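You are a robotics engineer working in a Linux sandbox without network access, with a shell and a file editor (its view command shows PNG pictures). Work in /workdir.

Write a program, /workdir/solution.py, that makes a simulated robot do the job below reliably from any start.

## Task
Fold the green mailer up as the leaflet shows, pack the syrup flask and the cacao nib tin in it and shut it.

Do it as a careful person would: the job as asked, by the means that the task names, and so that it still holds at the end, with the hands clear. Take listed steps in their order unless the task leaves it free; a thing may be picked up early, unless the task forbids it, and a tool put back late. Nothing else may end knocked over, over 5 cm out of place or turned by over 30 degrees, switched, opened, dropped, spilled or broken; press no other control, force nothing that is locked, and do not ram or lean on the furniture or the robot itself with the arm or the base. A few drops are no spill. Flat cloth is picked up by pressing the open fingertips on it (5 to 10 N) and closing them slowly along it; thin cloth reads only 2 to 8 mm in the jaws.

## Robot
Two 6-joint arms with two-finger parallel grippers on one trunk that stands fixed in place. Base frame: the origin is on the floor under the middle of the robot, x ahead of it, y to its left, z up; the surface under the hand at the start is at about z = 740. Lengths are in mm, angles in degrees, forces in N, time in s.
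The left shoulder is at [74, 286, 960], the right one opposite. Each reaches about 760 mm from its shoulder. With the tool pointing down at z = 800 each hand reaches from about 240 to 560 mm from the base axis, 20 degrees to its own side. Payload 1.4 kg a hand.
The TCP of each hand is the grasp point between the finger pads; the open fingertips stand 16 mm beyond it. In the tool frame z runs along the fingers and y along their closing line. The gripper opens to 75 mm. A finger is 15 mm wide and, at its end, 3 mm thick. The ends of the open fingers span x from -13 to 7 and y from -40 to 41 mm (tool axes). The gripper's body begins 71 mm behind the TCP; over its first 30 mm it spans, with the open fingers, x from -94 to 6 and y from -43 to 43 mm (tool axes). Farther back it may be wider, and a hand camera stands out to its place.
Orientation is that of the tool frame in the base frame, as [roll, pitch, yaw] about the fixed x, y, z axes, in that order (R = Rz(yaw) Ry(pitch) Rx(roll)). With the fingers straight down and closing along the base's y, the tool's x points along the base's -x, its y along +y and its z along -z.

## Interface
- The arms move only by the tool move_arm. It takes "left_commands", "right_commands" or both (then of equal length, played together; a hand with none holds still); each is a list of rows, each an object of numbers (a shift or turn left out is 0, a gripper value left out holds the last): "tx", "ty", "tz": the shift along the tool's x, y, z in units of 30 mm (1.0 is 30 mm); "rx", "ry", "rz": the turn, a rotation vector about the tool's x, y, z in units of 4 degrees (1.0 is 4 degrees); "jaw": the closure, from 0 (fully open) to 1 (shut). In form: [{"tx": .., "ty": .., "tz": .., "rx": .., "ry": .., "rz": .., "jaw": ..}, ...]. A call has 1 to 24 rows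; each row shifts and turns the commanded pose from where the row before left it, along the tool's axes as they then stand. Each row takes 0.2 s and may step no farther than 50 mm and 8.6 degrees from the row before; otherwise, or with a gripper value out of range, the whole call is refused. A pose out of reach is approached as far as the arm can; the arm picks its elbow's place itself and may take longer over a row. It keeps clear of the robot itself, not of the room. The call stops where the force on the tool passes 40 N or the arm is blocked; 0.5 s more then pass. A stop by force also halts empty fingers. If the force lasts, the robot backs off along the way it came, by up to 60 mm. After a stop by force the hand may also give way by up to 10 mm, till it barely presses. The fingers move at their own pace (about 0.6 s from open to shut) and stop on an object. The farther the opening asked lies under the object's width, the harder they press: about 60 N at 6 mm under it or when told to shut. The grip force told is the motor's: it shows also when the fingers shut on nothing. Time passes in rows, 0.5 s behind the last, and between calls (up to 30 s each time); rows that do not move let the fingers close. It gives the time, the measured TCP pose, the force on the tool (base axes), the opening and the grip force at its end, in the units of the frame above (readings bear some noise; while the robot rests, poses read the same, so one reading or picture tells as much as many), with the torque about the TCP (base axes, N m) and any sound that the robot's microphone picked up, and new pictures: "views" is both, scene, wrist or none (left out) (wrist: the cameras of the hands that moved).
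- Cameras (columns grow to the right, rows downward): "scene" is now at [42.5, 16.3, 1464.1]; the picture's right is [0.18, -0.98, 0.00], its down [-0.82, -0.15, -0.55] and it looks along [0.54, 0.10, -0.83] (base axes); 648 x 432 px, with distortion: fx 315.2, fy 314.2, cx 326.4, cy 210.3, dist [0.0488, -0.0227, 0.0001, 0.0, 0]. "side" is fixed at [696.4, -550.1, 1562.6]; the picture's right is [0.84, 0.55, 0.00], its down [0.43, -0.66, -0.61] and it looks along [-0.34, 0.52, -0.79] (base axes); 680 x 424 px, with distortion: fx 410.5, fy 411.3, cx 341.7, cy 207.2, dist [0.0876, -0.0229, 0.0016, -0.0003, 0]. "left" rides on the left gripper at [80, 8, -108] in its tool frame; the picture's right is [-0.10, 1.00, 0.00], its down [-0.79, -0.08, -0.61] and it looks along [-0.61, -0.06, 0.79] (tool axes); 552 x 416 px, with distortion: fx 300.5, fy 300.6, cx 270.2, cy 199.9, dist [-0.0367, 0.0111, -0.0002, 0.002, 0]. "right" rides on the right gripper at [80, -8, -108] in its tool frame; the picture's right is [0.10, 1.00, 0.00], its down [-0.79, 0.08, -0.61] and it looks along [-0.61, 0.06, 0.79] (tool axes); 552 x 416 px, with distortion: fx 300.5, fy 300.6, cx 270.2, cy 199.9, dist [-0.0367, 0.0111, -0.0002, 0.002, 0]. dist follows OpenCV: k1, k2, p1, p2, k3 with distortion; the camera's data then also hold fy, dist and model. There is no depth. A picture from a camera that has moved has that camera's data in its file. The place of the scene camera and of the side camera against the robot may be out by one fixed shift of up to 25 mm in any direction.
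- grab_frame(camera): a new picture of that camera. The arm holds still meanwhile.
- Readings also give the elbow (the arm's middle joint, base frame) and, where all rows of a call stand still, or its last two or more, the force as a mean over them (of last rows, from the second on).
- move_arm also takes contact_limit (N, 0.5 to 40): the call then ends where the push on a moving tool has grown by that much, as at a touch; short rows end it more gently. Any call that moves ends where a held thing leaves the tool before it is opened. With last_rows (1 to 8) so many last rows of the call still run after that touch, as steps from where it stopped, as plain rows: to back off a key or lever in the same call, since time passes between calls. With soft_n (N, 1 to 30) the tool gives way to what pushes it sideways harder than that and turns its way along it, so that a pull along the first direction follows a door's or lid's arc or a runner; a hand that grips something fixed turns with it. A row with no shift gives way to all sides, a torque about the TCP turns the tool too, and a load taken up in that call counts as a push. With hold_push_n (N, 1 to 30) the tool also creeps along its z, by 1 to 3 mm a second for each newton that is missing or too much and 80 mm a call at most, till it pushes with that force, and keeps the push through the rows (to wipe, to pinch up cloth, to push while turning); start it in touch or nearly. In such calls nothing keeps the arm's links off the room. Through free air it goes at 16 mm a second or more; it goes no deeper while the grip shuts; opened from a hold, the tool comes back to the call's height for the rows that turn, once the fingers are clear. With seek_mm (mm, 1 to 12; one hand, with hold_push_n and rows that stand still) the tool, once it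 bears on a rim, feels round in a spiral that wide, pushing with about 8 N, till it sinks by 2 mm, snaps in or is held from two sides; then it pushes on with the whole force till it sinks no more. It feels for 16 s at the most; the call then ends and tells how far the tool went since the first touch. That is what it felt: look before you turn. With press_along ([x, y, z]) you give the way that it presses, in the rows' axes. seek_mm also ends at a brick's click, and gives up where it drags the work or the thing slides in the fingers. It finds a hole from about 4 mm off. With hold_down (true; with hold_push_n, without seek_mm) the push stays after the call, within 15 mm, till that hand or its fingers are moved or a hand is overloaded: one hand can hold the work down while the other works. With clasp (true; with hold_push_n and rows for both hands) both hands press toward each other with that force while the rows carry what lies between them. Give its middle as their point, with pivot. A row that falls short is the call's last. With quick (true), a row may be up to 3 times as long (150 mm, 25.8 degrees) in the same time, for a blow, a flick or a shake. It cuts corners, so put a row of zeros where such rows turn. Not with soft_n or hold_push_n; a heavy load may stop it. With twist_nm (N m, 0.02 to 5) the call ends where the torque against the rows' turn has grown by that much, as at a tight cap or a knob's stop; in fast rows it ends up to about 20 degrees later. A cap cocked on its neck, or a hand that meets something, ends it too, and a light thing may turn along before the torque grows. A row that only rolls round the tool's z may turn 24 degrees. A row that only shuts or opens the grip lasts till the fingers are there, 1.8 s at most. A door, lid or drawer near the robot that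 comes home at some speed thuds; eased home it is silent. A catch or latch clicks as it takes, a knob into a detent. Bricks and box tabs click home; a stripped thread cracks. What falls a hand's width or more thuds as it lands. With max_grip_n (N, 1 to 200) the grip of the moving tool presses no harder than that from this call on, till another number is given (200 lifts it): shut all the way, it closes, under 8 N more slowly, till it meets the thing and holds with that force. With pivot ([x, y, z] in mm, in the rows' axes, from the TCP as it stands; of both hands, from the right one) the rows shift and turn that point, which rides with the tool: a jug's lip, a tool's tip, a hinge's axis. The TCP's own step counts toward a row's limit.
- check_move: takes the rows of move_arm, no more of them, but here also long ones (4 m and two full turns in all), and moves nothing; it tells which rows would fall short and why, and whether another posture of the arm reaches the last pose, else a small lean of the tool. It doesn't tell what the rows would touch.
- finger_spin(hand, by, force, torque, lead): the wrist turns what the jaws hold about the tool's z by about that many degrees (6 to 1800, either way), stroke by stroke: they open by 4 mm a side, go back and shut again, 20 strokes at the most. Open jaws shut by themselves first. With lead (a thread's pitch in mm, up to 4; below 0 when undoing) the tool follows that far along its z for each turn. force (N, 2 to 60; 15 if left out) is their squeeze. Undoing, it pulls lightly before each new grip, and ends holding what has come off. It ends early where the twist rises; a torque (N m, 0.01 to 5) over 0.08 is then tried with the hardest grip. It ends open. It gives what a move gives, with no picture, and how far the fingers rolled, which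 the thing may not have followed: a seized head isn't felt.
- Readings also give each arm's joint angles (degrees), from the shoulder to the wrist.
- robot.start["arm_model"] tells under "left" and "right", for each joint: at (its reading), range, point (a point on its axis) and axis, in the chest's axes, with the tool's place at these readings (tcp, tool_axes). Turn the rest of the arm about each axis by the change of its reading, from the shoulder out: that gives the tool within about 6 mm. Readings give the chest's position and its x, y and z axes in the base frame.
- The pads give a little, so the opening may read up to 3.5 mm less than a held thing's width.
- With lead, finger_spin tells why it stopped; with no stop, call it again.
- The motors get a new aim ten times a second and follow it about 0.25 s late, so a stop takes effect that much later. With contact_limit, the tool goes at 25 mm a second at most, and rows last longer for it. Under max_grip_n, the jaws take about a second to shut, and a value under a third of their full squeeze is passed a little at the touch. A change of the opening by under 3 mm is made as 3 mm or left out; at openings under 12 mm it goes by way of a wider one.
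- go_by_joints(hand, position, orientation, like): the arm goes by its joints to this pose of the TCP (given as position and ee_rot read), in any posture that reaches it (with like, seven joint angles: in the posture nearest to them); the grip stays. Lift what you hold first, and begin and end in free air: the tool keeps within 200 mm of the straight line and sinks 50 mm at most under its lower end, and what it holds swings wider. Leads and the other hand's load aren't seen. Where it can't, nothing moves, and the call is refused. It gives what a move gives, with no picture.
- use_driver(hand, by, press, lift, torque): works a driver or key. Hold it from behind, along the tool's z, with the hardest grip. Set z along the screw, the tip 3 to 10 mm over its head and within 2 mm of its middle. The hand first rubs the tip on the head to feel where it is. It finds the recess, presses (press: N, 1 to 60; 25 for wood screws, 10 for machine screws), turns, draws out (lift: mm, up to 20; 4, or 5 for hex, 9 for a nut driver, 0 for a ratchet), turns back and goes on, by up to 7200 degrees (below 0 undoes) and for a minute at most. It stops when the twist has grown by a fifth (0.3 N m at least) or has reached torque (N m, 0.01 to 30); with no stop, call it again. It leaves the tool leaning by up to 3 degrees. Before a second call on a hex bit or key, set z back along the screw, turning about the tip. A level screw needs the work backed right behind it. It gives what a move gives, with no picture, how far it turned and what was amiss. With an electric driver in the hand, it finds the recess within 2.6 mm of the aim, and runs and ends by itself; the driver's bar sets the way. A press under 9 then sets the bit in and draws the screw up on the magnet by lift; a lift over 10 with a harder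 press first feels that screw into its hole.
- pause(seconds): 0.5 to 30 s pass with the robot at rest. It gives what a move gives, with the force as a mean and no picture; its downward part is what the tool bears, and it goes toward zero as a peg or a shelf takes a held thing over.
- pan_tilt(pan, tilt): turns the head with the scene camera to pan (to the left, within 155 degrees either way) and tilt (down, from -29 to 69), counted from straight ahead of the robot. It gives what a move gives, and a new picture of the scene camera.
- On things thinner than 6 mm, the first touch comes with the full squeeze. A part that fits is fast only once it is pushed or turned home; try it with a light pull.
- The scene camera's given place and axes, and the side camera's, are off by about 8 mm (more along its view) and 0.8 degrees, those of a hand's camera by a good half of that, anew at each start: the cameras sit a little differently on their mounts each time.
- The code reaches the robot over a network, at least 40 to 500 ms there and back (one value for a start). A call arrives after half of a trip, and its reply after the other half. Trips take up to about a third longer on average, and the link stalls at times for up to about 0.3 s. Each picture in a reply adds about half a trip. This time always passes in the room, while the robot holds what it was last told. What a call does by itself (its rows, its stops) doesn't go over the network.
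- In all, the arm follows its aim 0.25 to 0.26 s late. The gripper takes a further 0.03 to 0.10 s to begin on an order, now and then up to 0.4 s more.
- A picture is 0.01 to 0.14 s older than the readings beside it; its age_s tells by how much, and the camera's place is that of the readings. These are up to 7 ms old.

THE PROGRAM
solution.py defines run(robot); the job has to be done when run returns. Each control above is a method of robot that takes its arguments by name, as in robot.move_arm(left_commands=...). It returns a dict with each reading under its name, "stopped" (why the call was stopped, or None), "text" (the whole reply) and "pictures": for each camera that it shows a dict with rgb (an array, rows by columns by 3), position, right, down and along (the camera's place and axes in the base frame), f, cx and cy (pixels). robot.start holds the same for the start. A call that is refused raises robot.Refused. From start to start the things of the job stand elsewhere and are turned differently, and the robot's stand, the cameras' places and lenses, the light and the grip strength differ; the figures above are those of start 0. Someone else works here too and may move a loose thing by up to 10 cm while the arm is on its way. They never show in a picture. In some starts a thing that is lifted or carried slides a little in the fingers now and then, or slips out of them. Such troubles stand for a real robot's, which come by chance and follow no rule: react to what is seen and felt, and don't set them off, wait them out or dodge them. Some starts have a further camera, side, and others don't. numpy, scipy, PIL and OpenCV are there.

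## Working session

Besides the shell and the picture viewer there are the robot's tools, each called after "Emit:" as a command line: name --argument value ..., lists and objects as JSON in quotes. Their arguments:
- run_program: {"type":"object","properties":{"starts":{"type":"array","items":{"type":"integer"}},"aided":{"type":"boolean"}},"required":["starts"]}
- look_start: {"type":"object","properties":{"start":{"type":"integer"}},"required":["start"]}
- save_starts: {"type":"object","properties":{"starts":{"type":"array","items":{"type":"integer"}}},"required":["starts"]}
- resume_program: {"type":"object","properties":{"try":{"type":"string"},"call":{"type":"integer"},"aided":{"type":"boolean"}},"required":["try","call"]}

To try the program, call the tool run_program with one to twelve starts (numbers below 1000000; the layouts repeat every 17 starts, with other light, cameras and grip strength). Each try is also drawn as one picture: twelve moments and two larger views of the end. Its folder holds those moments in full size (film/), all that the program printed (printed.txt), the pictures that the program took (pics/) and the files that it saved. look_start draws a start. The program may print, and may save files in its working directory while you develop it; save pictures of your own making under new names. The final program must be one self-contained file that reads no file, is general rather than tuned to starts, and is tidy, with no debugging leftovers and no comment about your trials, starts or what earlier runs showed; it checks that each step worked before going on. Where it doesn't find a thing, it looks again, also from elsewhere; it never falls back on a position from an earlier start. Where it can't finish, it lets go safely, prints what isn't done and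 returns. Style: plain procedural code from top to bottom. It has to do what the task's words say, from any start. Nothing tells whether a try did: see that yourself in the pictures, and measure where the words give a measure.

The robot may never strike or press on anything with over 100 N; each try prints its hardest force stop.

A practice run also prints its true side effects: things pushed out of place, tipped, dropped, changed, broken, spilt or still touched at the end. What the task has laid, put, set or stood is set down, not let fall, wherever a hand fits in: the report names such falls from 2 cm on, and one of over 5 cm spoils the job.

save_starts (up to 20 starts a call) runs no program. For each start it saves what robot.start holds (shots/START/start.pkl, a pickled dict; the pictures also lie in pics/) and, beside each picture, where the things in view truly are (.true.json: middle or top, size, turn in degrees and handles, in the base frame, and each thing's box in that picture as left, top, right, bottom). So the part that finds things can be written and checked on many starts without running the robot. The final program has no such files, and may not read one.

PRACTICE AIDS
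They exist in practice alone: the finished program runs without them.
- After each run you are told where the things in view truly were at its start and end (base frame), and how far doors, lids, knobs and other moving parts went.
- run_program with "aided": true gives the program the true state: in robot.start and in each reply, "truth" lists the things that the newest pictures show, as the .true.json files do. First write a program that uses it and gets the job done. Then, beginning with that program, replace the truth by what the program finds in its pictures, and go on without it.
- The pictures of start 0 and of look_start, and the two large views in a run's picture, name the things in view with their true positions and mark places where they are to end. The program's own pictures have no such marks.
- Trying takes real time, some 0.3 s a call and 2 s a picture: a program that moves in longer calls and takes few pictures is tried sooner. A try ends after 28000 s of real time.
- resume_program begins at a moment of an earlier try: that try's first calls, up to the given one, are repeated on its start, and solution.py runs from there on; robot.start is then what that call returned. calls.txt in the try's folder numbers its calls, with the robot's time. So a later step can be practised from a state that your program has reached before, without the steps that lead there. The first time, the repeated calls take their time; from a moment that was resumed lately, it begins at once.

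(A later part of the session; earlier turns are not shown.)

```bash
cd /workdir && sed -n 345,540p job.py
```

```text
    if local(here(hand))[0][2] > 16:
        raise Setback('the ' + hand + ' hand did not get down to the base')


def unhold(hand):
    go(hand, holder(hand, 8), holder(hand, 150))


def sweep_ear(hand, end):
    """Shut fingers push an ear in from outside and nearly flat against its wall, so that it stays square."""
    s, t, name = -side(hand), ENDS[end], f'{hand} {end} ear'
    R = rot(2, -s * 14) @ ori(hand, -66, 43) if t > 0 else rot(2, s * 6) @ ori(hand, -82, 43)
    wall, ear = S['folds'][end], S['folds'].get(name, 0)

    def on_ear(angle, push):
        folds = {name: angle, end: np.interp(angle, [0, 20, 50, 115], [wall + 5, wall / 2 + 46, wall / 2 + 50, 60])}
        if ear > 45:
            folds[end] = 60
        S['folds'].update(folds)  # dev
        return at(on(name, folds, (s * 124, t * 83, -3)), R, push * panel(name, folds)[1][:, 2])

    if ear > 45:
        go(hand, at((s * 170, t * 40, 80), R), at((s * 125, t * 45, 42), R), gap=0)
        go(hand, on_ear(80, 1), step=12)
    else:
        go(hand, at((s * 190, t * 60, 90), R), at((s * 185, t * 95, 60), R), at((s * 165, t * 103, 27), R),
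           at((s * 126, t * 103, 27), R), gap=0)
        go(hand, on_ear(0, 1), on_ear(20, 2.4), on_ear(45, 2.4), on_ear(70, 2.4), on_ear(95, 2.3), step=12)
    near(hand, on_ear(115, 2.2), on_ear(140, 2), on_ear(162, 2), step=12, mask=(1, 1, 0), tolerance=5, tries=1)
    go(hand, on_ear(125, 1), on_ear(90, 0), at((s * 140, t * 40, 45), R), at((s * 200, t * 20, 80), R), step=20)
    S['folds'].update({name: 80, end: 55})


def fold_ears(hand):
    ears = [f'{hand} {end} ear' for end in ENDS]
    survey(*ENDS, scan=ears)
    hold(other(hand))
    for _ in range(3):
        for end, ear in zip(ENDS, ears):
            if S['folds'][ear] < 70:
                sweep_ear(hand, end)
        folds = survey(*ENDS, scan=ears)
        if min(folds[ear] for ear in ears) >= 70:
            break
    unhold(other(hand))
    park(*HANDS)
    return min(folds[ear] for ear in ears) > 62


def on_door(hand, angle, r, lean, push):
    """The lower fingertip under a side wall that stands at an angle."""
    s, c, n = -side(hand), np.cos(np.radians(angle)), np.sin(np.radians(angle))
    R = rot(0, angle / 10) @ pad(hand, lean)
    S['folds'][hand + ' wall'] = angle  # dev
    return at((s * (93.2 + r * c + 1.4 * n), -5, 1.4 + r * n - 1.4 * c), R, (-s * push * n, 0, push * c),
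              finger(R, (s, 0, -.5), 75, 5))


def raise_door(hand, *further):
    """Swing a side wall up while its lining is still straight."""
    if S['folds'].get(hand + ' wall', 0) < 20:
        scoop(hand)
    else:
        go(hand, at((-side(hand) * 260, -14, 110), pad(hand, 45)), wrapping(hand, 66, 245, 30, gap=20), gap=20)
    go(hand, on_door(hand, 20, 85, 60, 1), step=12, gap=75, gradual=True)
    near(hand, on_door(hand, 35, 72, 60, 2), *(on_door(hand, *k) for k in further), step=12, mask=(1, 0, 0),
         tolerance=4, tries=1)


def crease_right_wall():
    """Bend the right wall far over, so that it stands high enough to clear the ears when the end walls rise."""
    survey(*ENDS, scan=['right wall'])
    hold('left')
    raise_door('right', (60, 64, 55, 2.5), (90, 62, 40, 2.5), (122, 62, 35, 3.8))
    go('right', *(on_door('right', *k) for k in ((90, 64, 40, 2), (60, 68, 50, 0), (45, 76, 55, 0), (45, 175, 55, 0))),
       step=20)
    S['folds'].update({'right wall': 62, 'back': 46, 'front': 55})
    unhold('left')
    park(*HANDS)
    return survey(*ENDS, 'right front ear', 'right back ear', scan=['right wall'])['right wall'] > 52


def draw_wall(end):
    """The edge of a finger presses on a left ear's top and draws it inward, which lifts its wall."""
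    t, R = ENDS[end], ori('left', -90, 47)
    y = np.clip(abs(on('left ' + end + ' ear', S['folds'], (-138, t * 111, 0))[1]), 46, 64)

    def on_top(y, z, down=0, inward=0):
        return at((-74, t * y, z), R, (0, -t * inward, -down), finger(R, (0, t, 0), 24, -5))

    go('left', on_top(y, 100), gap=24)
    go('left', on_top(y, 78), on_top(y, 70, 4), step=8)
    S['folds'][end] = 80  # dev
    go('left', on_top(42, 68, 5, .5), on_top(26, 66, 5, .5), step=8)
    S['folds'][end] = 68
    go('left', *(shifted(here('left'), [0, 0, z]) for z in (8, 34)), step=12)


def rail(hand, x, z, down=0, inward=0, y=0, yaw=-90):
    """The slanted edges of the fingers laid level across a side of the mailer."""
    s = -side(hand)
    return at((s * x, y, z), ori(hand, yaw, 47), (-s * inward, 0, -down), (-5, 0, 0))


def stand_end_walls():
    """Both left fingers press on the tops of the left ears and close till both end walls are nearly upright:
    any farther, and a lining lands on them; less far, and it lands on the ears."""
    go('left', rail('left', 72, 98), gap=75)
    bias = near('left', rail('left', 72, 82), tolerance=2, tries=2, mask=(0, 1, 0))
    go('left', shifted(rail('left', 72, 74), bias), shifted(rail('left', 72, 68, 8), bias), step=6)
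    S['folds'].update(front=82, back=80)
    gap, y = 46, -4
    for _ in range(6):
        z, down = np.interp(gap, [19, 50], [58, 66]), np.interp(gap, [19, 50], [17, 12])
        go('left', shifted(rail('left', 72, z, down, 1.5, y), bias), step=1.5, gap=gap, gradual=True, rest=1)
        folds = survey(scan=ENDS)
        back, front = (folds[end] - S['upright'] for end in ENDS)
        if max(abs(back), abs(front)) < 2.3 or min(back, front) < -16:
            break
        gap = np.clip(gap + .9 * (front + back), 16, 50)
        y = np.clip(y - 1.2 * (front - back), -22, 10)
    if max(abs(back), abs(front)) > 3.6:
        raise Setback('the end walls do not stand upright')


def wrapping(hand, lean, x, z, inward=0, down=0, gap=58):
    s, R = -side(hand), rot(0, 20) @ pad(hand, lean)
    return at((s * x, -14, z), R, (-s * inward, 0, -down), finger(R, (s, 0, -.5), gap))


def astride(hand, z, down=0, x=90):
    return at((-side(hand) * x, -8, z), rot(0, 19) @ pad(hand, 0), (0, 0, -down))


def wall_names(hand):
    return [hand + part for part in (' wall', ' top', ' lining')]


def rolled(hand):
    """A side wall stays upright only with its tabs in their slots."""
    survey(scan=wall_names(hand))
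    if S['folds'][hand + ' wall'] > 80:
        S['folds'].update(dict.fromkeys(wall_names(hand), 90))
    return S['folds'][hand + ' wall'] > 80


def wrap(hand):
    """One finger stands the side wall up while the other rolls its lining over the ears; then they squeeze it."""
    G = lambda *f: S['folds'].update(zip(wall_names(hand), f), **{hand + ' front ear': 90, hand + ' back ear': 90})  # dev
    G(85, 0, 0)  # dev
    go(hand, wrapping(hand, 66, 170, 40), wrapping(hand, 62, 125, 50, 1), step=15, gap=58, gradual=True)
    G(90, 45, 10)  # dev
    near(hand, wrapping(hand, 52, 99, 54, 2.5, 1.5), step=12, mask=(1, 0, 1))
    G(90, 97, 25)  # dev
    go(hand, wrapping(hand, 25, 98, 56, 2, 3), wrapping(hand, 0, 98, 55, 0, 4), step=12)
    if local(here(hand))[0][2] > 64:
        S['upright'] -= 1
        raise Setback('the ' + hand + ' lining has caught on an end wall')
    G(90, 90, 68)  # dev
    go(hand, wrapping(hand, 0, 97, 35, 0, 4, 46), wrapping(hand, 0, 96, 13, 0, 3, 35), step=6, gap=35, gradual=True)
    near(hand, wrapping(hand, 0, 96, 13, 0, 1, 35), mask=(0, 1, 1), tries=2)
    held = slack(shifted(S['aim'][hand], 5 * side(hand) * S['box'][1][:, 0]))._replace(point=np.zeros(3))
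    S['folds'].update(dict.fromkeys(wall_names(hand) + [hand + ' front ear', hand + ' back ear'], 90))
    go(hand, held, gap=0, gradual=True, step=4, max_grip_n=200, rest=4)


def clear_of_wall(hand):
    return at((-side(hand) * 150, -10, 130), ori(hand, -30, 35))


def sink_tabs(hand):
    """Squeezed, the tabs are over their slots: the fingers press down and ease off till the lining slides."""
    held = S['aim'][hand]
    for _ in range(2):
        if opening(hand) > 10.5:
            go(hand, held, gap=0, rest=6)
    if opening(hand) > 13:
        go(hand, held, gap=50, rest=2)
        raise Setback('the ' + hand + ' wall does not close')
    held = held._replace(push=vec(0, 0, -21, 0, 0, 0))
    go(hand, held, step=8)
    for grip in (13, 9, 6):
        go(hand, held, gap=0, max_grip_n=grip, rest=4)
    go(hand, astride(hand, 15), gap=30, max_grip_n=200, rest=2)
    go(hand, astride(hand, 110), clear_of_wall(hand))


def seat_wall(hand):
    """Press on a rolled wall's top, which clicks its tabs home."""
    def on_top(z, down=0):
        return rail(hand, 66, z, down, y=-3, yaw=-86)

    go(hand, clear_of_wall(hand), on_top(100), gap=0)
    go(hand, on_top(78), on_top(72, 24), step=8, rest=1)
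    go(hand, on_top(76), on_top(100), clear_of_wall(hand))
```

```bash
cd /workdir && cat mailer.py eyes.py cams.py
```

```text
# ---------------------------------------------------------------- the mailer

# each panel's parent, a point of its crease, the way it extends from there and its corners, in the flat blank
PANELS = {
    'base': (None, (0, 0), (0, 0), [(-93.2, -56.5), (93.2, -56.5), (93.2, 56.5), (-93.2, 56.5)]),
    'front': ('base', (0, -56.5), (0, -1), [(-90, -124.6), (90, -124.6), (90, -56.5), (-90, -56.5)]),
    'back': ('base', (0, 56.5), (0, 1), [(-90, 56.5), (90, 56.5), (90, 125.6), (-90, 125.6)]),
    'lid': ('back', (0, 125.6), (0, 1), [(-82, 125.6), (82, 125.6), (82, 235.3), (-82, 235.3)]),
    'tuck': ('lid', (0, 235.3), (0, 1), [(-77.7, 235.3), (77.7, 235.3), (77.7, 283), (72, 293), (60, 297.3),
                                         (-60, 297.3), (-72, 293), (-77.7, 283)])}
for which in HANDS:
    for part, parent, corners in (
            (' wall', 'base', [(93.2, 57.2), (93.2, -57.2), (162.3, -57.2), (162.3, 57.2)]),
            (' top', which + ' wall', [(162.3, 53.2), (162.3, -53.2), (169, -53.2), (169, 53.2)]),
            (' lining', which + ' top', [(169, 53.2), (169, -53.2), (236.5, -50.8), (236.5, 50.8)]),
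            (' front ear', 'front', [(90, -58.8), (90, -122.5), (120, -121), (143, -108), (143, -59.5)]),
            (' back ear', 'back', [(90, 58.8), (90, 122.5), (120, 121), (143, 108), (143, 59.5)]),
            (' wing', 'lid', [(82, 127), (82, 229), (142.5, 207.5), (142.5, 174), (125, 148.7), (104, 133)])):
        PANELS[which + part] = (parent, (-side(which) * corners[0][0], 0), (-side(which), 0),
                                [(-side(which) * x, y) for x, y in corners])


def panel(name, folds):
    """The pose that takes the flat blank to where this panel is, given the angles of the creases."""
    parent, point, way, _ = PANELS[name]
    if parent is None:
        return np.zeros(3), np.eye(3)
    point, R = vec(*point, CARD / 2), rv(vec(way[1], -way[0], 0) * folds.get(name, 0))
    return compose(panel(parent, folds), (point - R @ point, R))


def on(name, folds, point):
    p, R = panel(name, folds)
    return p + R @ vec(*point)


def cut_sides(name):
    """The sides of a panel that are cut edges, not creases."""
    corners = np.array(PANELS[name][3])
    creases = [(point, way) for key, (parent, point, way, _) in PANELS.items() if parent and name in (key, parent)]
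    pairs = [[k, (k + 1) % len(corners)] for k in range(len(corners))]
    return [pair for pair in pairs if all(abs((corners[pair] - point) @ way).max() > .1 for point, way in creases)]


CUTS = {name: cut_sides(name) for name in PANELS}
SLOTS = np.array([[(x * u, y * v, CARD) for u, v in ((85.3, 17.5), (90, 17.5), (90, 41), (85.3, 41))]
                  for x in (1, -1) for y in (1, -1)])


def ori(hand, yaw=0, out=0, back=0):
    """Fingers down in the mailer's axes: yaw 0 has the camera to the front, 90 to the hand's own side;
    the hand leans out to that side and back toward the robot."""
    s = side(hand)
    return rv([back, -s * out, 0]) @ rot(2, 90 - s * yaw) @ DOWN


def at(p, R, push=(0, 0, 0), point=(0, 0, 0), twist=(0, 0, 0)):
    """A spot given in the mailer's axes."""
    axes = S['box'][1]
    return spot(compose(S['box'], (vec(*p), R)), axes @ vec(*push), point, axes @ vec(*twist))


def local(pose):
    return compose(invert(S['box']), pose)


# ---------------------------------------------------------------- seeing the mailer

PLATE = [(170, -400, 893), (170, 400, 893), (-100, 400, 893), (-100, -400, 893)]
View = namedtuple('View', 'picture pose colours green known')


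def balanced(picture):
    """The picture with the table top made white."""
    rgb = cv2.GaussianBlur(picture['rgb'].astype(np.float32), (0, 0), .5)
    light = rgb.min(2)
    return rgb / np.median(rgb[light >= np.percentile(light, 80)], 0)


def warm(colours):
    red, green, blue = np.moveaxis(colours, 2, 0)
    return (red - blue > .22 * (red + blue) + .015) & (red > 1.1 * green)


def view_of(picture, pose):
    """How much of each pixel is green card, and which pixels the robot does not hide."""
    colours, square = balanced(picture), np.ones((3, 3), np.uint8)
    excess = colours[..., 1] - colours[..., 0]
    tint = excess / (colours[..., 1] + colours[..., 0] + .03)
    pure = np.clip((tint / np.median(np.r_[.25, tint[tint > .12]]) - .3) / .45, 0, 1)
    wide = np.ones((5, 5), np.uint8)
    share = np.clip(1.12 * excess / np.maximum(cv2.dilate(cv2.blur(excess, (3, 3)), wide), .05), 0, 1)
    green = np.maximum(pure, share * cv2.dilate(pure, wide))
    links, hands = np.zeros((2, *green.shape), np.uint8)
    for h in HANDS:
        tips, _, joints, _ = (value[0] for value in chain(h, ik(h, reading(h))[0]))
        for mask, a, b, width in ((links, joints[1], joints[2], 100), (links, joints[2], joints[3], 95),
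                                  (hands, joints[3], tips, 280)):
            depth = ((a + b) / 2 - pose[0]) @ pose[1][:, 2]
            if depth > 150:
                cv2.line(mask, *np.int32(project(picture, pose, [a, b])).tolist(), 1, int(picture['f'] * width / depth))
    cv2.fillConvexPoly(links, np.int32(project(picture, pose, PLATE)), 1)
    dark = hands & (colours.max(2) < .52) & (pure < .3) & ~warm(colours)
    dark = cv2.morphologyEx(dark, cv2.MORPH_OPEN, np.ones((4, 4), np.uint8))
    return View(picture, pose, colours, green, np.float32(links | cv2.dilate(dark, square, iterations=2) == 0))


def drawn(view, place, folds, window):
    """The mailer's green faces as they would show in a window (left, top, width, height) of a view."""
    pose = compose(invert(box_frame(place)), view.pose)
    canvas, slabs = np.zeros((window[3] * 3, window[2] * 3), np.uint8), []
    for name, (_, _, _, corners) in PANELS.items():
        p, R = panel(name, folds)
        heights = (0, CARD) if (pose[0] - p) @ R[:, 2] > CARD / 2 else (CARD, 0)
        slabs.append((name, np.array([[(x, y, z) for x, y in corners] for z in heights]) @ R.T + p))

    def pixels(points):
        return np.int32((project(view.picture, pose, points) - window[:2] + 1 / 3) * 48)

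    for name, slab in sorted(slabs, key=lambda s: -norm(s[1].mean((0, 1)) - pose[0])):
        far, near = pixels(slab)
        cv2.fillConvexPoly(canvas, cv2.convexHull(np.vstack([far, near])), 255, 8, 4)
        for i, j in CUTS[name]:
            cv2.fillConvexPoly(canvas, np.array([far[i], far[j], near[j], near[i]]), 0, 8, 4)
        cv2.fillConvexPoly(canvas, near, 255, 8, 4)
        if name == 'base':
            cv2.fillPoly(canvas, list(pixels(SLOTS)), 0, 8, 4)
    return np.float32(cv2.resize(canvas, window[2:], interpolation=cv2.INTER_AREA)) / 255


def search_mailer(view, place, folds, turns):
    """Where in the whole picture the mailer fits best."""
    signs, best = (2 * view.green - 1) * view.known, (-np.inf, None)
    size = signs.shape[::-1]
    for turn in turns:
        u, v = np.int32(project(view.picture, view.pose, vec(*place[:2], TABLE))).tolist()
        shape = drawn(view, place + [0, 0, turn], folds, (u - 150, v - 150, 300, 300))
        scores = cv2.filter2D(signs, -1, shape, anchor=(150, 150), borderType=cv2.BORDER_CONSTANT)
        if scores.max() > best[0]:
            best = scores.max(), vec(*on_table(view, np.unravel_index(scores.T.argmax(), size))[:2], place[2] + turn)
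    return best[1]


def on_table(view, pixel, height=0):
    """The point of a level over the table that shows at a pixel."""
    ray = vec(0, 0, 1)
    for _ in range(6):
        ray[:2] += (pixel - project(view.picture, (np.zeros(3), np.eye(3)), ray * 100)) / view.picture['f']
    ray = view.pose[1] @ ray
    return view.pose[0] + ray * (TABLE + height - view.pose[0][2]) / ray[2]


def fit_mailer(view, place, folds, free=(), scan=()):
    """The mailer's place and the angles of the free creases that match a view best, and the share left amiss.
    The creases in scan are tried through their whole range."""
    names = list(dict.fromkeys([*scan, *free]))
    reach = np.array([(x, y, z) for x in (-260, 260) for y in (-150, 320) for z in (0, 130)], float)
    corners = project(view.picture, compose(invert(box_frame(place)), view.pose), reach)
    low, high = (np.int32(np.clip(c, 0, view.green.shape[::-1])).tolist() for c in (corners.min(0), corners.max(0)))
    window = *low, high[0] - low[0], high[1] - low[1]
    green, known = (image[low[1]:high[1], low[0]:high[0]] for image in (view.green, view.known))
    x = vec(*place, *(folds.get(name, 0) for name in names))
    steps = vec(1.5, 1.5, .5, *[2.5] * len(names))

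    def misses(y, blur):
        wrong = (drawn(view, y[:3], {**folds, **dict(zip(names, y[3:]))}, window) - green) * known
        return cv2.GaussianBlur(wrong, (0, 0), blur).ravel()

    for blur in (3, 1.5, .8):
        for k in range(3, 3 + len(scan) * (blur > 1)):
            trials = [np.r_[x[:k], angle, x[k + 1:]] for angle in (x[k], *range(0, 121, 8))]
            x = min(trials, key=lambda y: norm(misses(y, .8)))
        for _ in range(4):
            r = misses(x, blur)
            J = np.array([misses(x + d, blur) - misses(x - d, blur) for d in np.diag(steps)]).T / 2
            move_by = -np.linalg.solve(J.T @ J + .02 * np.eye(len(x)), J.T @ r)
            x = min((x + steps * np.clip(move_by * f, -6, 6) for f in (0, .5, 1, 2)), key=lambda y: norm(misses(y, blur)))
            if abs(move_by).max() < .15:
                break
    folds = {**folds, **dict(zip(names, x[3:].tolist()))}
    shape = drawn(view, x[:3], folds, window) * known
    near_it = cv2.dilate(shape, np.ones((9, 9), np.uint8)) > .5
    return x[:3], folds, float((abs(misses(x, 1.2)).reshape(shape.shape)[near_it] > .5).sum() / (shape.sum() + 1))


# ---------------------------------------------------------------- seeing the flask and the tin

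# length (without the flask's cap), width and height
ITEMS = {'syrup flask': vec(92, 52, 22), 'cacao nib tin': vec(80, 52, 20)}


def item_mask(view, name):
    """The pixels that have an item's colour."""
    red, _, blue = np.moveaxis(view.colours, 2, 0)
    return np.uint8(warm(view.colours) & ((red > .55) & (red - blue > .3) if name == 'syrup flask' else red < .62))


def block(view, size, place, floor=0):
    """The outline in a view of a block that stands on the table."""
    corners = np.array([(x, y, z) for x in (-.5, .5) for y in (-.5, .5) for z in (0, 1)]) * size + [0, 0, floor]
    p, R = box_frame(place)
    return cv2.convexHull(np.float32(project(view.picture, view.pose, corners @ R.T + p)))[:, 0]


def find_item(view, name):
    """The place (x, y, turn) of an item that lies flat on the table, or None."""
    size, found = ITEMS[name], []
    red, green, blue = np.moveaxis(view.colours, 2, 0)
    stain = np.clip(2 * (red - blue) if name == 'syrup flask' else 1.7 - 2 * green - view.green, 0, 1)

    def contrasts(place, width):
        outline = block(view, size - [1, 1, 0], place)
        sides = np.roll(outline, -1, 0) - outline
        lengths = np.hypot(*sides.T)
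        points = outline[:, None] + np.linspace(.1, .9, 9)[:, None] * sides[:, None]
        normals = (sides[:, ::-1] * [1, -1] / lengths[:, None])[:, None] * width
        steps = sample(stain, points - normals) - sample(stain, points + normals)
        return steps, sample(view.known, points) * lengths[:, None] / (9 * lengths.sum())

    def score(place, width):
        return -np.multiply(*contrasts(place, width)).sum()

    mask = cv2.morphologyEx(item_mask(view, name), cv2.MORPH_CLOSE, np.ones((5, 5), np.uint8))
    for contour in cv2.findContours(mask, cv2.RETR_EXTERNAL, cv2.CHAIN_APPROX_NONE)[0]:
        place = vec(*on_table(view, np.float32(cv2.minAreaRect(contour)[0]), size[2] * .7)[:2], 0)
        area = cv2.contourArea(block(view, size, place))
        if not (150 < place[0] < 850 and abs(place[1]) < 750
                and .35 * area < cv2.contourArea(cv2.convexHull(contour)) < 1.5 * area):
            continue
        pixel = area ** .5 / 30
        place = min((place + [x, y, turn] for x in (-7, 0, 7) for y in (-7, 0, 7) for turn in range(-90, 90, 12)),
                    key=lambda guess: score(guess, 2 * pixel))
        for width in (1.6 * pixel, max(.9, .6 * pixel)):
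            place = minimize(score, place, width, 'Nelder-Mead',
                             options=dict(initial_simplex=place + 3 * np.eye(4, 3), xatol=.2, fatol=.002)).x
        steps, weights = contrasts(place, max(1.2, pixel))
        found.append(((weights * (steps > .2)).sum(), place))
    sure, place = max(found, key=lambda f: f[0], default=(0, None))
    return place if sure > .62 else None


# ---------------------------------------------------------------- cameras

def camera_pose(picture):
    u, _, v = np.linalg.svd(np.column_stack([picture['right'], picture['down'], picture['along']]))
    return vec(*picture['position']), u @ v


def project(picture, pose, points):
    Y = (np.asarray(points, float) - pose[0]) @ pose[1]
    z = np.maximum(Y[..., 2], 5)
    x, y = Y[..., 0] / z, Y[..., 1] / z
    k1, k2, p1, p2, k3 = picture.get('dist', np.zeros(5))
    r = np.minimum(x * x + y * y, 2.5)
    g = 1 + r * (k1 + r * (k2 + r * k3))
    return np.stack([picture['f'] * (x * g + 2 * p1 * x * y + p2 * (r + 2 * x * x)) + picture['cx'],
                     picture.get('fy', picture['f']) * (y * g + p1 * (r + 2 * y * y) + 2 * p2 * x * y)
                     + picture['cy']], -1)


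def sample(image, uv):
    return cv2.remap(image, np.float32(uv[..., 0]), np.float32(uv[..., 1]), cv2.INTER_LINEAR)


def mount(hand, x):
    p, R = S['mount'][hand]
    return p + x[15:18], rv(x[18:21]) @ R


HALF = np.array([(0, -114.6), (7, -117.5), (10, -124.6), (93, -124.6), (93, -122.5), (120, -121), (143, -108),
                 (143, -62), (140, -58.8), (93, -58.8), (93, -57.2), (163.5, -57.2), (163.5, -53.2), (235.7, -50.8),
                 (235.7, 50.8), (163.5, 53.2), (163.5, 57.2), (93, 57.2), (93, 58.8), (140, 58.8), (143, 62),
                 (143, 108), (120, 121), (93, 122.5), (83, 127), (100, 131.7), (112.5, 138.3), (125, 148.7),
                 (135, 161), (142.5, 174), (142.5, 207.5), (83, 229), (83, 236), (77.7, 236), (77.7, 279),
                 (75.5, 288), (69, 295), (60, 297.3), (0, 297.3)], float)
OUTLINE = np.vstack([HALF, HALF[-2:0:-1] * [-1, 1]])


def rim(polygon, step=4.0):
    """Points along an anticlockwise polygon, and their outward normals."""
    points, normals = [], []
    for a, b in zip(polygon, np.roll(polygon, -1, 0)):
        n = int(norm(b - a) / step)
        for k in range(n):
            points.append([*(a + (b - a) * (k + .5) / n), 0])
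            normals.append(unit([b[1] - a[1], a[0] - b[0], 0]))
    return np.array(points), np.array(normals)


def fit_flat(picture, pose, search=10):
    """The camera's pose against the flat blank, from the blank's outline, with its information matrix."""
    p, R = pose
    image = cv2.GaussianBlur(picture['rgb'].astype(np.float32), (0, 0), .7)
    red = image[..., 0].copy()
    green = np.float32((image[..., 1] > 1.15 * red) & (image[..., 1] > 40))
    bright = np.float32((red > 100) & (image[..., 1] < 1.1 * red))
    edge, N = rim(OUTLINE)
    soft = cv2.GaussianBlur(green - bright, (0, 0), 3)
    turns = [R @ rv([a, b, 0]) for a in range(-search, search + 1) for b in range(-search, search + 1)]
    scores = [sample(soft, project(picture, (p, Q), np.stack([edge - 4 * N, edge + 4 * N]))) for Q in turns]
    R = turns[np.argmax([np.maximum(v[0], 0) @ np.maximum(-v[1], 0) for v in scores])]
    for reach in (14, 9, 5, 3, 3):
        P = edge + np.outer(((p - edge) * N).sum(1) < 0, [0, 0, CARD])
        uv = project(picture, (p, R), P)
        n = (project(picture, (p, R), P + np.cross([0, 0, 1], N)) - uv)[:, ::-1] * [1, -1]
        n *= (np.sign(((project(picture, (p, R), P + N) - uv) * n).sum(1)) / (np.hypot(*n.T) + 1e-9))[:, None]
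        s = np.arange(-reach - 4, reach + 4.1, .5)
        lines = uv[:, None] + s[None, :, None] * n[:, None]
        values = sample(red, lines)
        slope = values[:, 9:-7] - values[:, 7:-9]
        good = slope * (sample(green, lines)[:, :-16] > .9) * (sample(bright, lines)[:, 16:] > .9)
        i = np.arange(len(P))
        k = np.clip(np.argmax(good * np.exp(-(s[8:-8] / reach) ** 2 / 2), 1), 1, good.shape[1] - 2)
        ok = (good[i, k] > 12) & ((P - p) @ R[:, 2] > 30)
        if ok.sum() < 40:
            return None
        bend = np.minimum(slope[i, k - 1] - 2 * slope[i, k] + slope[i, k + 1], -1e-3)
        offset = s[8:-8][k] + .5 * np.clip(.5 * (slope[i, k - 1] - slope[i, k + 1]) / bend, -1, 1)
        found = uv + offset[:, None] * n

        def misses(x):
            d = project(picture, (p + x[:3], rv(x[3:]) @ R), P[ok]) - found[ok]
            return np.r_[(d * n[ok]).sum(1), x[:3] / 20, x[3:] / 5]

        fit = least_squares(misses, np.zeros(6), loss='cauchy', f_scale=reach / 4)
        p, R = p + fit.x[:3], rv(fit.x[3:]) @ R
    if np.median(abs(fit.fun)) > .7:
        return None
    spread = 2 * np.linalg.inv(fit.jac.T @ fit.jac) + np.diag([.5] * 3 + [.1] * 3) ** 2
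    return dict(pose=(p, R), count=int(ok.sum()), weight=np.linalg.cholesky(np.linalg.inv(spread)).T)


def fingertips(hand, reply):
    """Pairs of (point in the fingertip frame, its pixel) for the finger ends in a wrist picture."""
    picture, gap = reply['pictures'][hand], reply[hand + '_opening']
    pairs = []
    for y in ((-gap / 2 - 1, gap / 2 + 1) if gap > 20 else (0,)):
        point = vec(5.5, y, 0)
        u, v = np.int32(project(picture, S['mount'][hand], point)) - [45, 35]
        patch = cv2.GaussianBlur(picture['rgb'][v:v + 80, u:u + 90, 1].astype(np.float32), (0, 0), .6)
        patch = cv2.resize(patch, None, fx=4, fy=4, interpolation=cv2.INTER_CUBIC)
        dark = np.percentile(patch[-40:], 12)
        level = (dark + np.percentile(patch[:60], 40)) / 2
        for _ in range(2):
            count, labels, stats, _ = cv2.connectedComponentsWithStats(np.uint8(patch < level))
            rooted = [k for k in range(1, count) if stats[k, 1] + stats[k, 3] == len(patch) and stats[k, 1] > 24]
            if not rooted:
                break
            k = max(rooted, key=lambda j: stats[j, 4])
            top = stats[k, 1]
            columns = np.nonzero(labels[top:top + 10] == k)[1]
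            above = patch[top - 20:top - 8, int(columns.mean())].mean()
            level = (patch[top + 10:top + 24, int(columns.mean())].mean() + above) / 2
        else:
            if np.ptp(columns) < 56 and above > 1.4 * dark:
                pairs.append((point, vec(u + (columns.mean() + .5) / 4 - .5, v + top / 4 - .5)))
    return pairs


def box_frame(x):
    return vec(x[0], x[1], TABLE), rot(2, x[2])


def calibrate(views, tips, lenses, guess, spread):
    """Fit both arms' errors and the blank's place to wrist views of the blank and of the fingertips."""
    def unpack(y):
        arms = {h: ARM_MEAN + ARM_SPREAD * y[3 + 21 * k:24 + 21 * k] for k, h in enumerate(HANDS)}
        return guess + spread * y[:3], arms

    def misses(y):
        place, arms = unpack(y)
        out = []
        for h in HANDS:
            m = mount(h, arms[h])
            out += [(project(lenses[h], m, point) - pixel) / .7 for point, pixel in tips[h]]
            if views[h]:
                for view, *pose in zip(views[h], *true_poses(h, np.array([v['q'] for v in views[h]]), arms[h])):
                    p, R = compose(invert(box_frame(place)), compose(pose, m))
                    turn = np.degrees(cv2.Rodrigues(R @ view['pose'][1].T)[0][:, 0])
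                    out.append(view['weight'] @ np.r_[p - view['pose'][0], turn])
        r = np.concatenate(out)
        return np.r_[y, r / (1 + r * r / 4) ** .25]

    fit = least_squares(misses, np.zeros(45))
    S['place'], S['arm'] = unpack(fit.x)
    return float(np.sqrt(np.mean(fit.fun[45:] ** 2)))
```

```bash
cd /workdir && cat harness.py mk.py st.sh ot.py; cat /tmp/p1.py
```

```text
import pickle, time, zlib, base64, sys, traceback
np.set_printoptions(precision=0, suppress=True, linewidth=250)
CAP=1100; LOG=[]; CALLS=[0]; TRUE={}; SEEN={}; REC=[]; PICS=[0]
NAME={'front wall':'front','back wall':'back','lid':'lid','tuck flap':'tuck'}
for h_ in HANDS:
    for a_,b_ in (('outer wall','wall'),('wall top','top'),('inner wall','lining'),('front ear','front ear'),('back ear','back ear'),('lid wing','wing')): NAME[h_+' '+a_]=h_+' '+b_
def short(n): return n if ' ' not in n else n[0].upper()+''.join(w[0] for w in n.split()[1:]) if 'ear' in n else n[0].upper()+n.split()[1][:3]
def log(*a):
    with open('out.txt','a') as f: f.write(' '.join(str(x) for x in a)+'\n')
def iv(v): return '('+' '.join('%d'%round(x) for x in v)+')'
class Spy:
    def __init__(s,r): s.r=r; s.start=r.start
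    def __getattr__(s,n):
        f=getattr(s.r,n)
        if n=='Refused': return f
        def g(**k):
            o=f(**k); CALLS[0]+=1
            if o.get('t',0)>s.start['t']+CAP: raise SystemError('time cap')
            for t in o.get('truth',[]):
                if 'now' in t and t['name'][13:] in NAME: TRUE[NAME[t['name'][13:]]]=round(t['now'])
                elif t['name']=='green mailer': TRUE['box']=iv([*t['centre'],t['yaw'],t['tilt']])
                elif t['name'] in ITEMS: TRUE[t['name'][:5]]=iv([*t['centre'],t['yaw'],t['tilt']])
            if n=='go_by_joints':
                h=k['hand']; log(CALLS[0],'t%.0f'%o['t'],'RESEAT',h,*['%s %s'%(iv(reading(h,r)[0]-S['command'][h][0]),iv(rlog(reading(h,r)[1]@S['command'][h][1].T))) for r in (S['reply'],o)],o['stopped'])
            return o
        return g
def changes():
    o=['%s=%s'%(short(k),v) for k,v in TRUE.items() if v!=SEEN.get(k,0) and (isinstance(v,str) or abs(v-SEEN.get(k,0))>1)]
    SEEN.update({k:v for k,v in TRUE.items() if isinstance(v,str) or abs(v-SEEN.get(k,0))>1}); return ' '.join(o)
def caller():
    f=sys._getframe(2)
    while f and f.f_code.co_name in ('g','moved','move','go','go_both','play','near','make_up','pinches','rolled','<dictcomp>','track','pinch','<listcomp>','<lambda>','survey','survey_','scene_view','<genexpr>','wrist_view','find_item_'): f=f.f_back
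    return '%s:%d'%(f.f_code.co_name,f.f_lineno-OFFSET)
play_=play
def play(spots,jaws,options):
    n=CALLS[0]; aims={h:path[-1] for h,path in spots.items()}
    try: play_(spots,jaws,options)
    finally:
        if CALLS[0]>n: moved(aims,S['reply'])
def moved(k,o):
    parts=[]; B=S.get('box',(np.zeros(3),np.eye(3)))
    for h in HANDS:
        if h in k:
            p=here(h).p; d=B[1].T@(k[h].p-p)
            parts.append('%s%s lag%s F%s o%.0f'%(h[0],iv(B[1].T@(p-B[0])),iv(d),iv(B[1].T@vec(*o[h+'_ft_force'])),o[h+'_opening']))
    log(CALLS[0],'t%.0f'%o['t'],caller(),*parts,'|',changes(),*['!! '+str(o[x])[:150] for x in ('heard','stopped') if o.get(x)],*(['!! SHORT '+re.search(r'\w+ hand out of reach.*',o['text'])[0][:260]] if 'as far as the arm can' in o['text'] else []))
lid_=lid_from_side
def lid_from_side():
    r=lid_(); log(CALLS[0],'  SIDE',iv(r),'true',TRUE.get('lid'),TRUE.get('tuck'),'place',iv(REC[-1]['out'][0]),'amiss %.2f'%LAST[0]); return r
survey_,fit_,find_item_,attempt_,calibrate_,withdraw_,run_=survey,fit_mailer,find_item,attempt,calibrate,withdraw,run
LAST=[None]
def fit_mailer(view,place,folds,free=(),scan=()):
    r=fit_(view,place,folds,free,scan); LAST[0]=r[2]
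    REC.append(dict(call=CALLS[0],pose=view.pose,known=np.packbits(view.known>.5),place=place,folds=dict(folds),free=tuple(free),scan=tuple(scan),out=r,true=dict(TRUE),picture={k:v for k,v in view.picture.items() if k!='rgb'},jpg=cv2.imencode('.png',view.picture['rgb'])[1] if r[2]>9 else None))
    return r
def survey(*free,**k):
    t=time.process_time(); who=caller()
    try: return survey_(*free,**k)
    finally:
        names=list(dict.fromkeys([*k.get('scan',()),*free]))
        log(CALLS[0],'  SURVEY',who,iv(S['place']),'true',TRUE.get('box'),'amiss %.2f'%LAST[0],*['%s %.0f/%s'%(short(n),S['folds'].get(n,0),TRUE.get(n)) for n in names],'cpu %.1f'%(time.process_time()-t),'|',changes())
def find_item(view,name):
    r=find_item_(view,name); log(CALLS[0],'  ITEM',name,None if r is None else iv(r),'true',TRUE.get(name[:5])); return r
def calibrate(views,tips,*a):
    t=time.process_time(); r=calibrate_(views,tips,*a)
    log('  CAL',[len(v) for v in views.values()],[len(v) for v in tips.values()],'rms %.2f'%r,iv(S['place']),'true',TRUE.get('box'),'cpu %.1f'%(time.process_time()-t)); return r
def withdraw():
    log('  WITHDRAW',S['why'])
    for c in ('side','scene'):
        if c in S['robot'].start['pictures'] or c in S.get('cameras',()): S['robot'].grab_frame(camera=c)
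    log(CALLS[0],'   ',changes()); withdraw_()
def plain(x):
    if isinstance(x,Spot): return ('Spot',*x)
    if isinstance(x,dict): return {k:plain(v) for k,v in x.items()}
    return x
def unplain(x):
    if isinstance(x,tuple) and x and isinstance(x[0],str) and x[0]=='Spot': return Spot(*x[1:])
    if isinstance(x,dict): return {k:unplain(v) for k,v in x.items()}
    return x
STAGE=[0]; FIRST=[0]
def attempt(step,*a):
    k=STAGE[0]; STAGE[0]+=1
    if k<FIRST[0] or k>UPTO: return True
    if k==FIRST[0] and ST:
        S.update(unplain(STATE[0]['S'])); TRUE.update(STATE[0]['true']); SEEN.update(TRUE); CALLS[0]=STATE[0]['calls']; S['reply']={**STATE[0]['reply'],'pictures':{}}
    S.setdefault('cameras',list(S['robot'].start.get('pictures',{})))
    state=dict(S=plain({x:v for x,v in S.items() if x not in('robot','reply')}),true=TRUE,calls=CALLS[0],stage=k,reply={x:v for x,v in S['reply'].items() if x not in('pictures','truth')})
    open('s%d.state'%k,'w').write(base64.b64encode(zlib.compress(pickle.dumps(state))).decode())
    log('== STAGE',k,step.__name__,*a,'call',CALLS[0],'t',S['reply']['t'],'real %.0f'%(time.time()-T0))
    def tried(*a):
        r=step(*a); log('== RESULT',k,step.__name__,r,'|',' '.join('%s=%s'%(short(n),v) for n,v in TRUE.items() if v)); return r
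    try: return attempt_(tried,*a)
    finally: pickle.dump(REC,open('rec.pkl','wb'))
STATE=[]; T0=time.time()
def run(robot):
    spy=Spy(robot)
    if ST:
        states=[pickle.loads(zlib.decompress(base64.b64decode(s))) for s in ST]
        STATE.append(min(states,key=lambda s:sum(norm(vec(*s['reply'][h+'_joint angles'])-robot.start[h+'_joint angles']) for h in HANDS if h+'_joint angles' in robot.start)+abs(s['reply']['t']-robot.start['t'])))
        FIRST[0]=STATE[0]['stage']; spy.start={**STATE[0]['reply'],'pictures':{h:dict(position=[0,0,0],right=[1,0,0],down=[0,1,0],along=[0,0,1]) for h in HANDS}}
    try: run_(spy)
    except Exception:
        log('CRASH',traceback.format_exc()); print('CRASH')
    log('== END t',S['reply']['t'],'real %.0f'%(time.time()-T0))
"""python3 mk.py [final] | [upto=K] [runs/xxx/sK.state ...]"""
import sys,py_compile
parts=[''.join(l for l in open(f) if not l.rstrip().endswith('# dev')) for f in ('arms.py','cams.py','mailer.py','eyes.py','job.py')]
src=''.join(parts)
if sys.argv[1:]!=['final']:
    upto=[int(a[5:]) for a in sys.argv[1:] if a.startswith('upto=')] or [99]
    off=''.join(parts[:4]).count('\n')
    src+='\nOFFSET=%d; UPTO=%d\nST=%r\n'%(off,upto[0],[open(a).read() for a in sys.argv[1:] if a.endswith('.state')])+open('harness.py').read()
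    open('job_built.py','w').write(parts[4])
open('solution.py','w').write(src); py_compile.compile('solution.py',doraise=True); print(src.count('\n'),'lines')
#!/bin/bash
# st.sh run first last [width]
awk -v a="== STAGE $2 " -v b="== STAGE $(( $3 + 1 )) " 'index($0,a){p=1} index($0,b){p=0} p{print}' runs/$1/out.txt | sed 's/stand_end_walls/sew/; s/amiss/am/; s/cpu [0-9.]*//; s/  */ /g' | cut -c1-${4:-175}
"""offline helpers: load a stage state and pictures"""
import json,glob,sys,time,pickle,zlib,base64,re,os
exec(''.join(open(f).read() for f in ('arms.py','cams.py','mailer.py','eyes.py','job.py')))
import mont
np.set_printoptions(precision=1,suppress=True,linewidth=200)
def unplain(x):
    if isinstance(x,tuple) and x and isinstance(x[0],str) and x[0]=='Spot': return Spot(*x[1:])
    if isinstance(x,dict): return {k:unplain(v) for k,v in x.items()}
    return x
def state(run,k):
    st=pickle.loads(zlib.decompress(base64.b64decode(open('runs/%s/s%d.state'%(run,k)).read()))); S.update(unplain(st['S'])); S['reply']=st['reply']; return st
def pic(f):
    p=json.load(open(f[:-4]+'.json')); p['rgb']=cv2.imread(f)[:,:,::-1].copy(); return p
def call_pics(run):
    """picture files by call number"""
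    return sorted(glob.glob('runs/%s/pics/*.png'%run))
import re
def sub(f,a,b,n=1):
    s=open(f).read(); assert s.count(a)>=1,(f,a); assert n==0 or s.count(a)==n,(f,a,s.count(a)); open(f,'w').write(s.replace(a,b))
```

```bash
cd /workdir && grep -h SIDE runs/048_start{105,109,110}/out.txt; for s in 102 105 106 109 110 111 113 114; do echo "--- $s"; grep -E "^== (STAGE|END)" runs/048_start$s/out.txt | awk '{printf "%s:%s ", $3, $(NF-4)}'; echo; grep -E "WITHDRAW|RESEAT" runs/048_start$s/out.txt | cut -c1-110 | head -8; done
```

```text
317   SIDE (90 74) true 91 88 place (381 -12 -90) amiss 0.03
321   SIDE (91 73) true 91 88 place (382 -11 -90) amiss 0.03
329   SIDE (92 106) true 91 88 place (382 -10 -90) amiss 0.03
326   SIDE (108 104) true 91 88 place (378 1 -89) amiss 0.04
321   SIDE (96 74) true 91 88 place (373 -1 -93) amiss 0.03
325   SIDE (93 72) true 91 88 place (374 -2 -93) amiss 0.02
333   SIDE (91 73) true 91 88 place (376 -1 -93) amiss 0.02
337   SIDE (101 65) true 91 88 place (375 1 -93) amiss 0.03
345   SIDE (103 64) true 91 88 place (376 2 -93) amiss 0.02
349   SIDE (102 63) true 91 88 place (376 1 -93) amiss 0.03
357   SIDE (104 72) true 91 88 place (378 4 -93) amiss 0.02
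--- 102
0:0 1:23 2:32 3:40 4:82 5:83 6:97 7:113 8:129 t:END 
2 t4 RESEAT left (-4 0 1) (0 0 0) (-2 -1 0) (0 1 0) None
3 t5 RESEAT right (-1 -1 -1) (0 0 0) (-1 -1 -1) (0 0 0) None
  WITHDRAW the end walls do not stand upright
  WITHDRAW the end walls do not stand upright
  WITHDRAW a place is out of reach
197 t391 RESEAT right (1 2 0) (0 0 0) (0 1 0) (0 0 0) None
  WITHDRAW a place is out of reach
207 t406 RESEAT right (0 3 1) (0 0 0) (0 1 2) (0 0 0) None
--- 105
0:0 1:23 2:25 3:33 4:74 5:75 6:89 7:103 8:119 9:196 10:230 11:248 12:268 13:286 14:295 t:END 
2 t3 RESEAT left (-2 -1 0) (0 0 0) (-2 -1 0) (0 0 0) None
3 t4 RESEAT right (-1 -1 0) (0 0 0) (0 -1 0) (0 0 0) None
  WITHDRAW the end walls do not stand upright
--- 106
0:0 1:23 2:25 3:33 4:132 5:133 6:147 7:162 8:178 t:END 
2 t4 RESEAT left (-1 1 -1) (0 0 0) (0 1 1) (0 0 0) None
3 t5 RESEAT right (0 0 0) (0 0 0) (0 0 0) (0 0 0) None
  WITHDRAW a place is out of reach
69 t154 RESEAT right (4 0 -2) (0 1 1) (1 1 0) (0 0 0) None
  WITHDRAW a place is out of reach
94 t199 RESEAT right (3 2 -1) (0 1 1) (1 0 0) (0 0 0) None
  WITHDRAW the end walls do not stand upright
  WITHDRAW the end walls do not stand upright
--- 109
0:0 1:23 2:32 3:40 4:79 5:80 6:95 7:110 8:126 9:204 10:240 11:260 12:277 13:295 14:304 t:END 
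2 t4 RESEAT left (0 -1 0) (0 0 0) (0 0 0) (0 0 0) None
3 t5 RESEAT right (-2 1 0) (0 0 0) (-2 1 0) (0 0 0) None
  WITHDRAW the end walls do not stand upright
--- 110
0:0 1:23 2:32 3:40 4:83 5:84 6:99 7:113 8:129 9:202 10:238 11:258 12:275 13:293 14:302 t:END 
2 t4 RESEAT left (2 -5 -2) (0 0 0) (0 0 0) (0 0 0) None
3 t5 RESEAT right (-2 1 0) (0 0 0) (-1 0 0) (0 0 0) None
  WITHDRAW the end walls do not stand upright
  WITHDRAW the end walls do not stand upright
--- 111
0:0 1:23 2:25 3:33 4:74 5:75 6:90 7:105 8:121 t:END 
2 t5 RESEAT left (1 2 0) (0 0 0) (1 2 0) (0 0 0) None
3 t6 RESEAT right (0 1 1) (0 0 0) (-1 0 1) (0 0 0) None
  WITHDRAW the end walls do not stand upright
  WITHDRAW the end walls do not stand upright
  WITHDRAW the end walls do not stand upright
  WITHDRAW the end walls do not stand upright
  WITHDRAW the end walls do not stand upright
--- 113
0:0 1:23 2:32 3:40 4:91 5:92 6:107 7:123 8:139 t:END 
2 t4 RESEAT left (1 0 1) (0 0 0) (0 1 1) (0 0 0) None
3 t5 RESEAT right (0 -1 0) (0 0 0) (0 -1 0) (0 0 0) None
  WITHDRAW the end walls do not stand upright
  WITHDRAW the end walls do not stand upright
  WITHDRAW the end walls do not stand upright
  WITHDRAW the end walls do not stand upright
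  WITHDRAW the end walls do not stand upright
--- 114
0:0 1:23 2:32 3:40 4:79 5:80 6:95 7:109 8:125 t:END 
2 t4 RESEAT left (-1 1 1) (0 0 0) (0 1 1) (0 0 0) None
3 t5 RESEAT right (-3 0 2) (0 0 0) (-1 0 2) (0 0 0) None
  WITHDRAW the end walls do not stand upright
  WITHDRAW the end walls do not stand upright
  WITHDRAW the end walls do not stand upright
```

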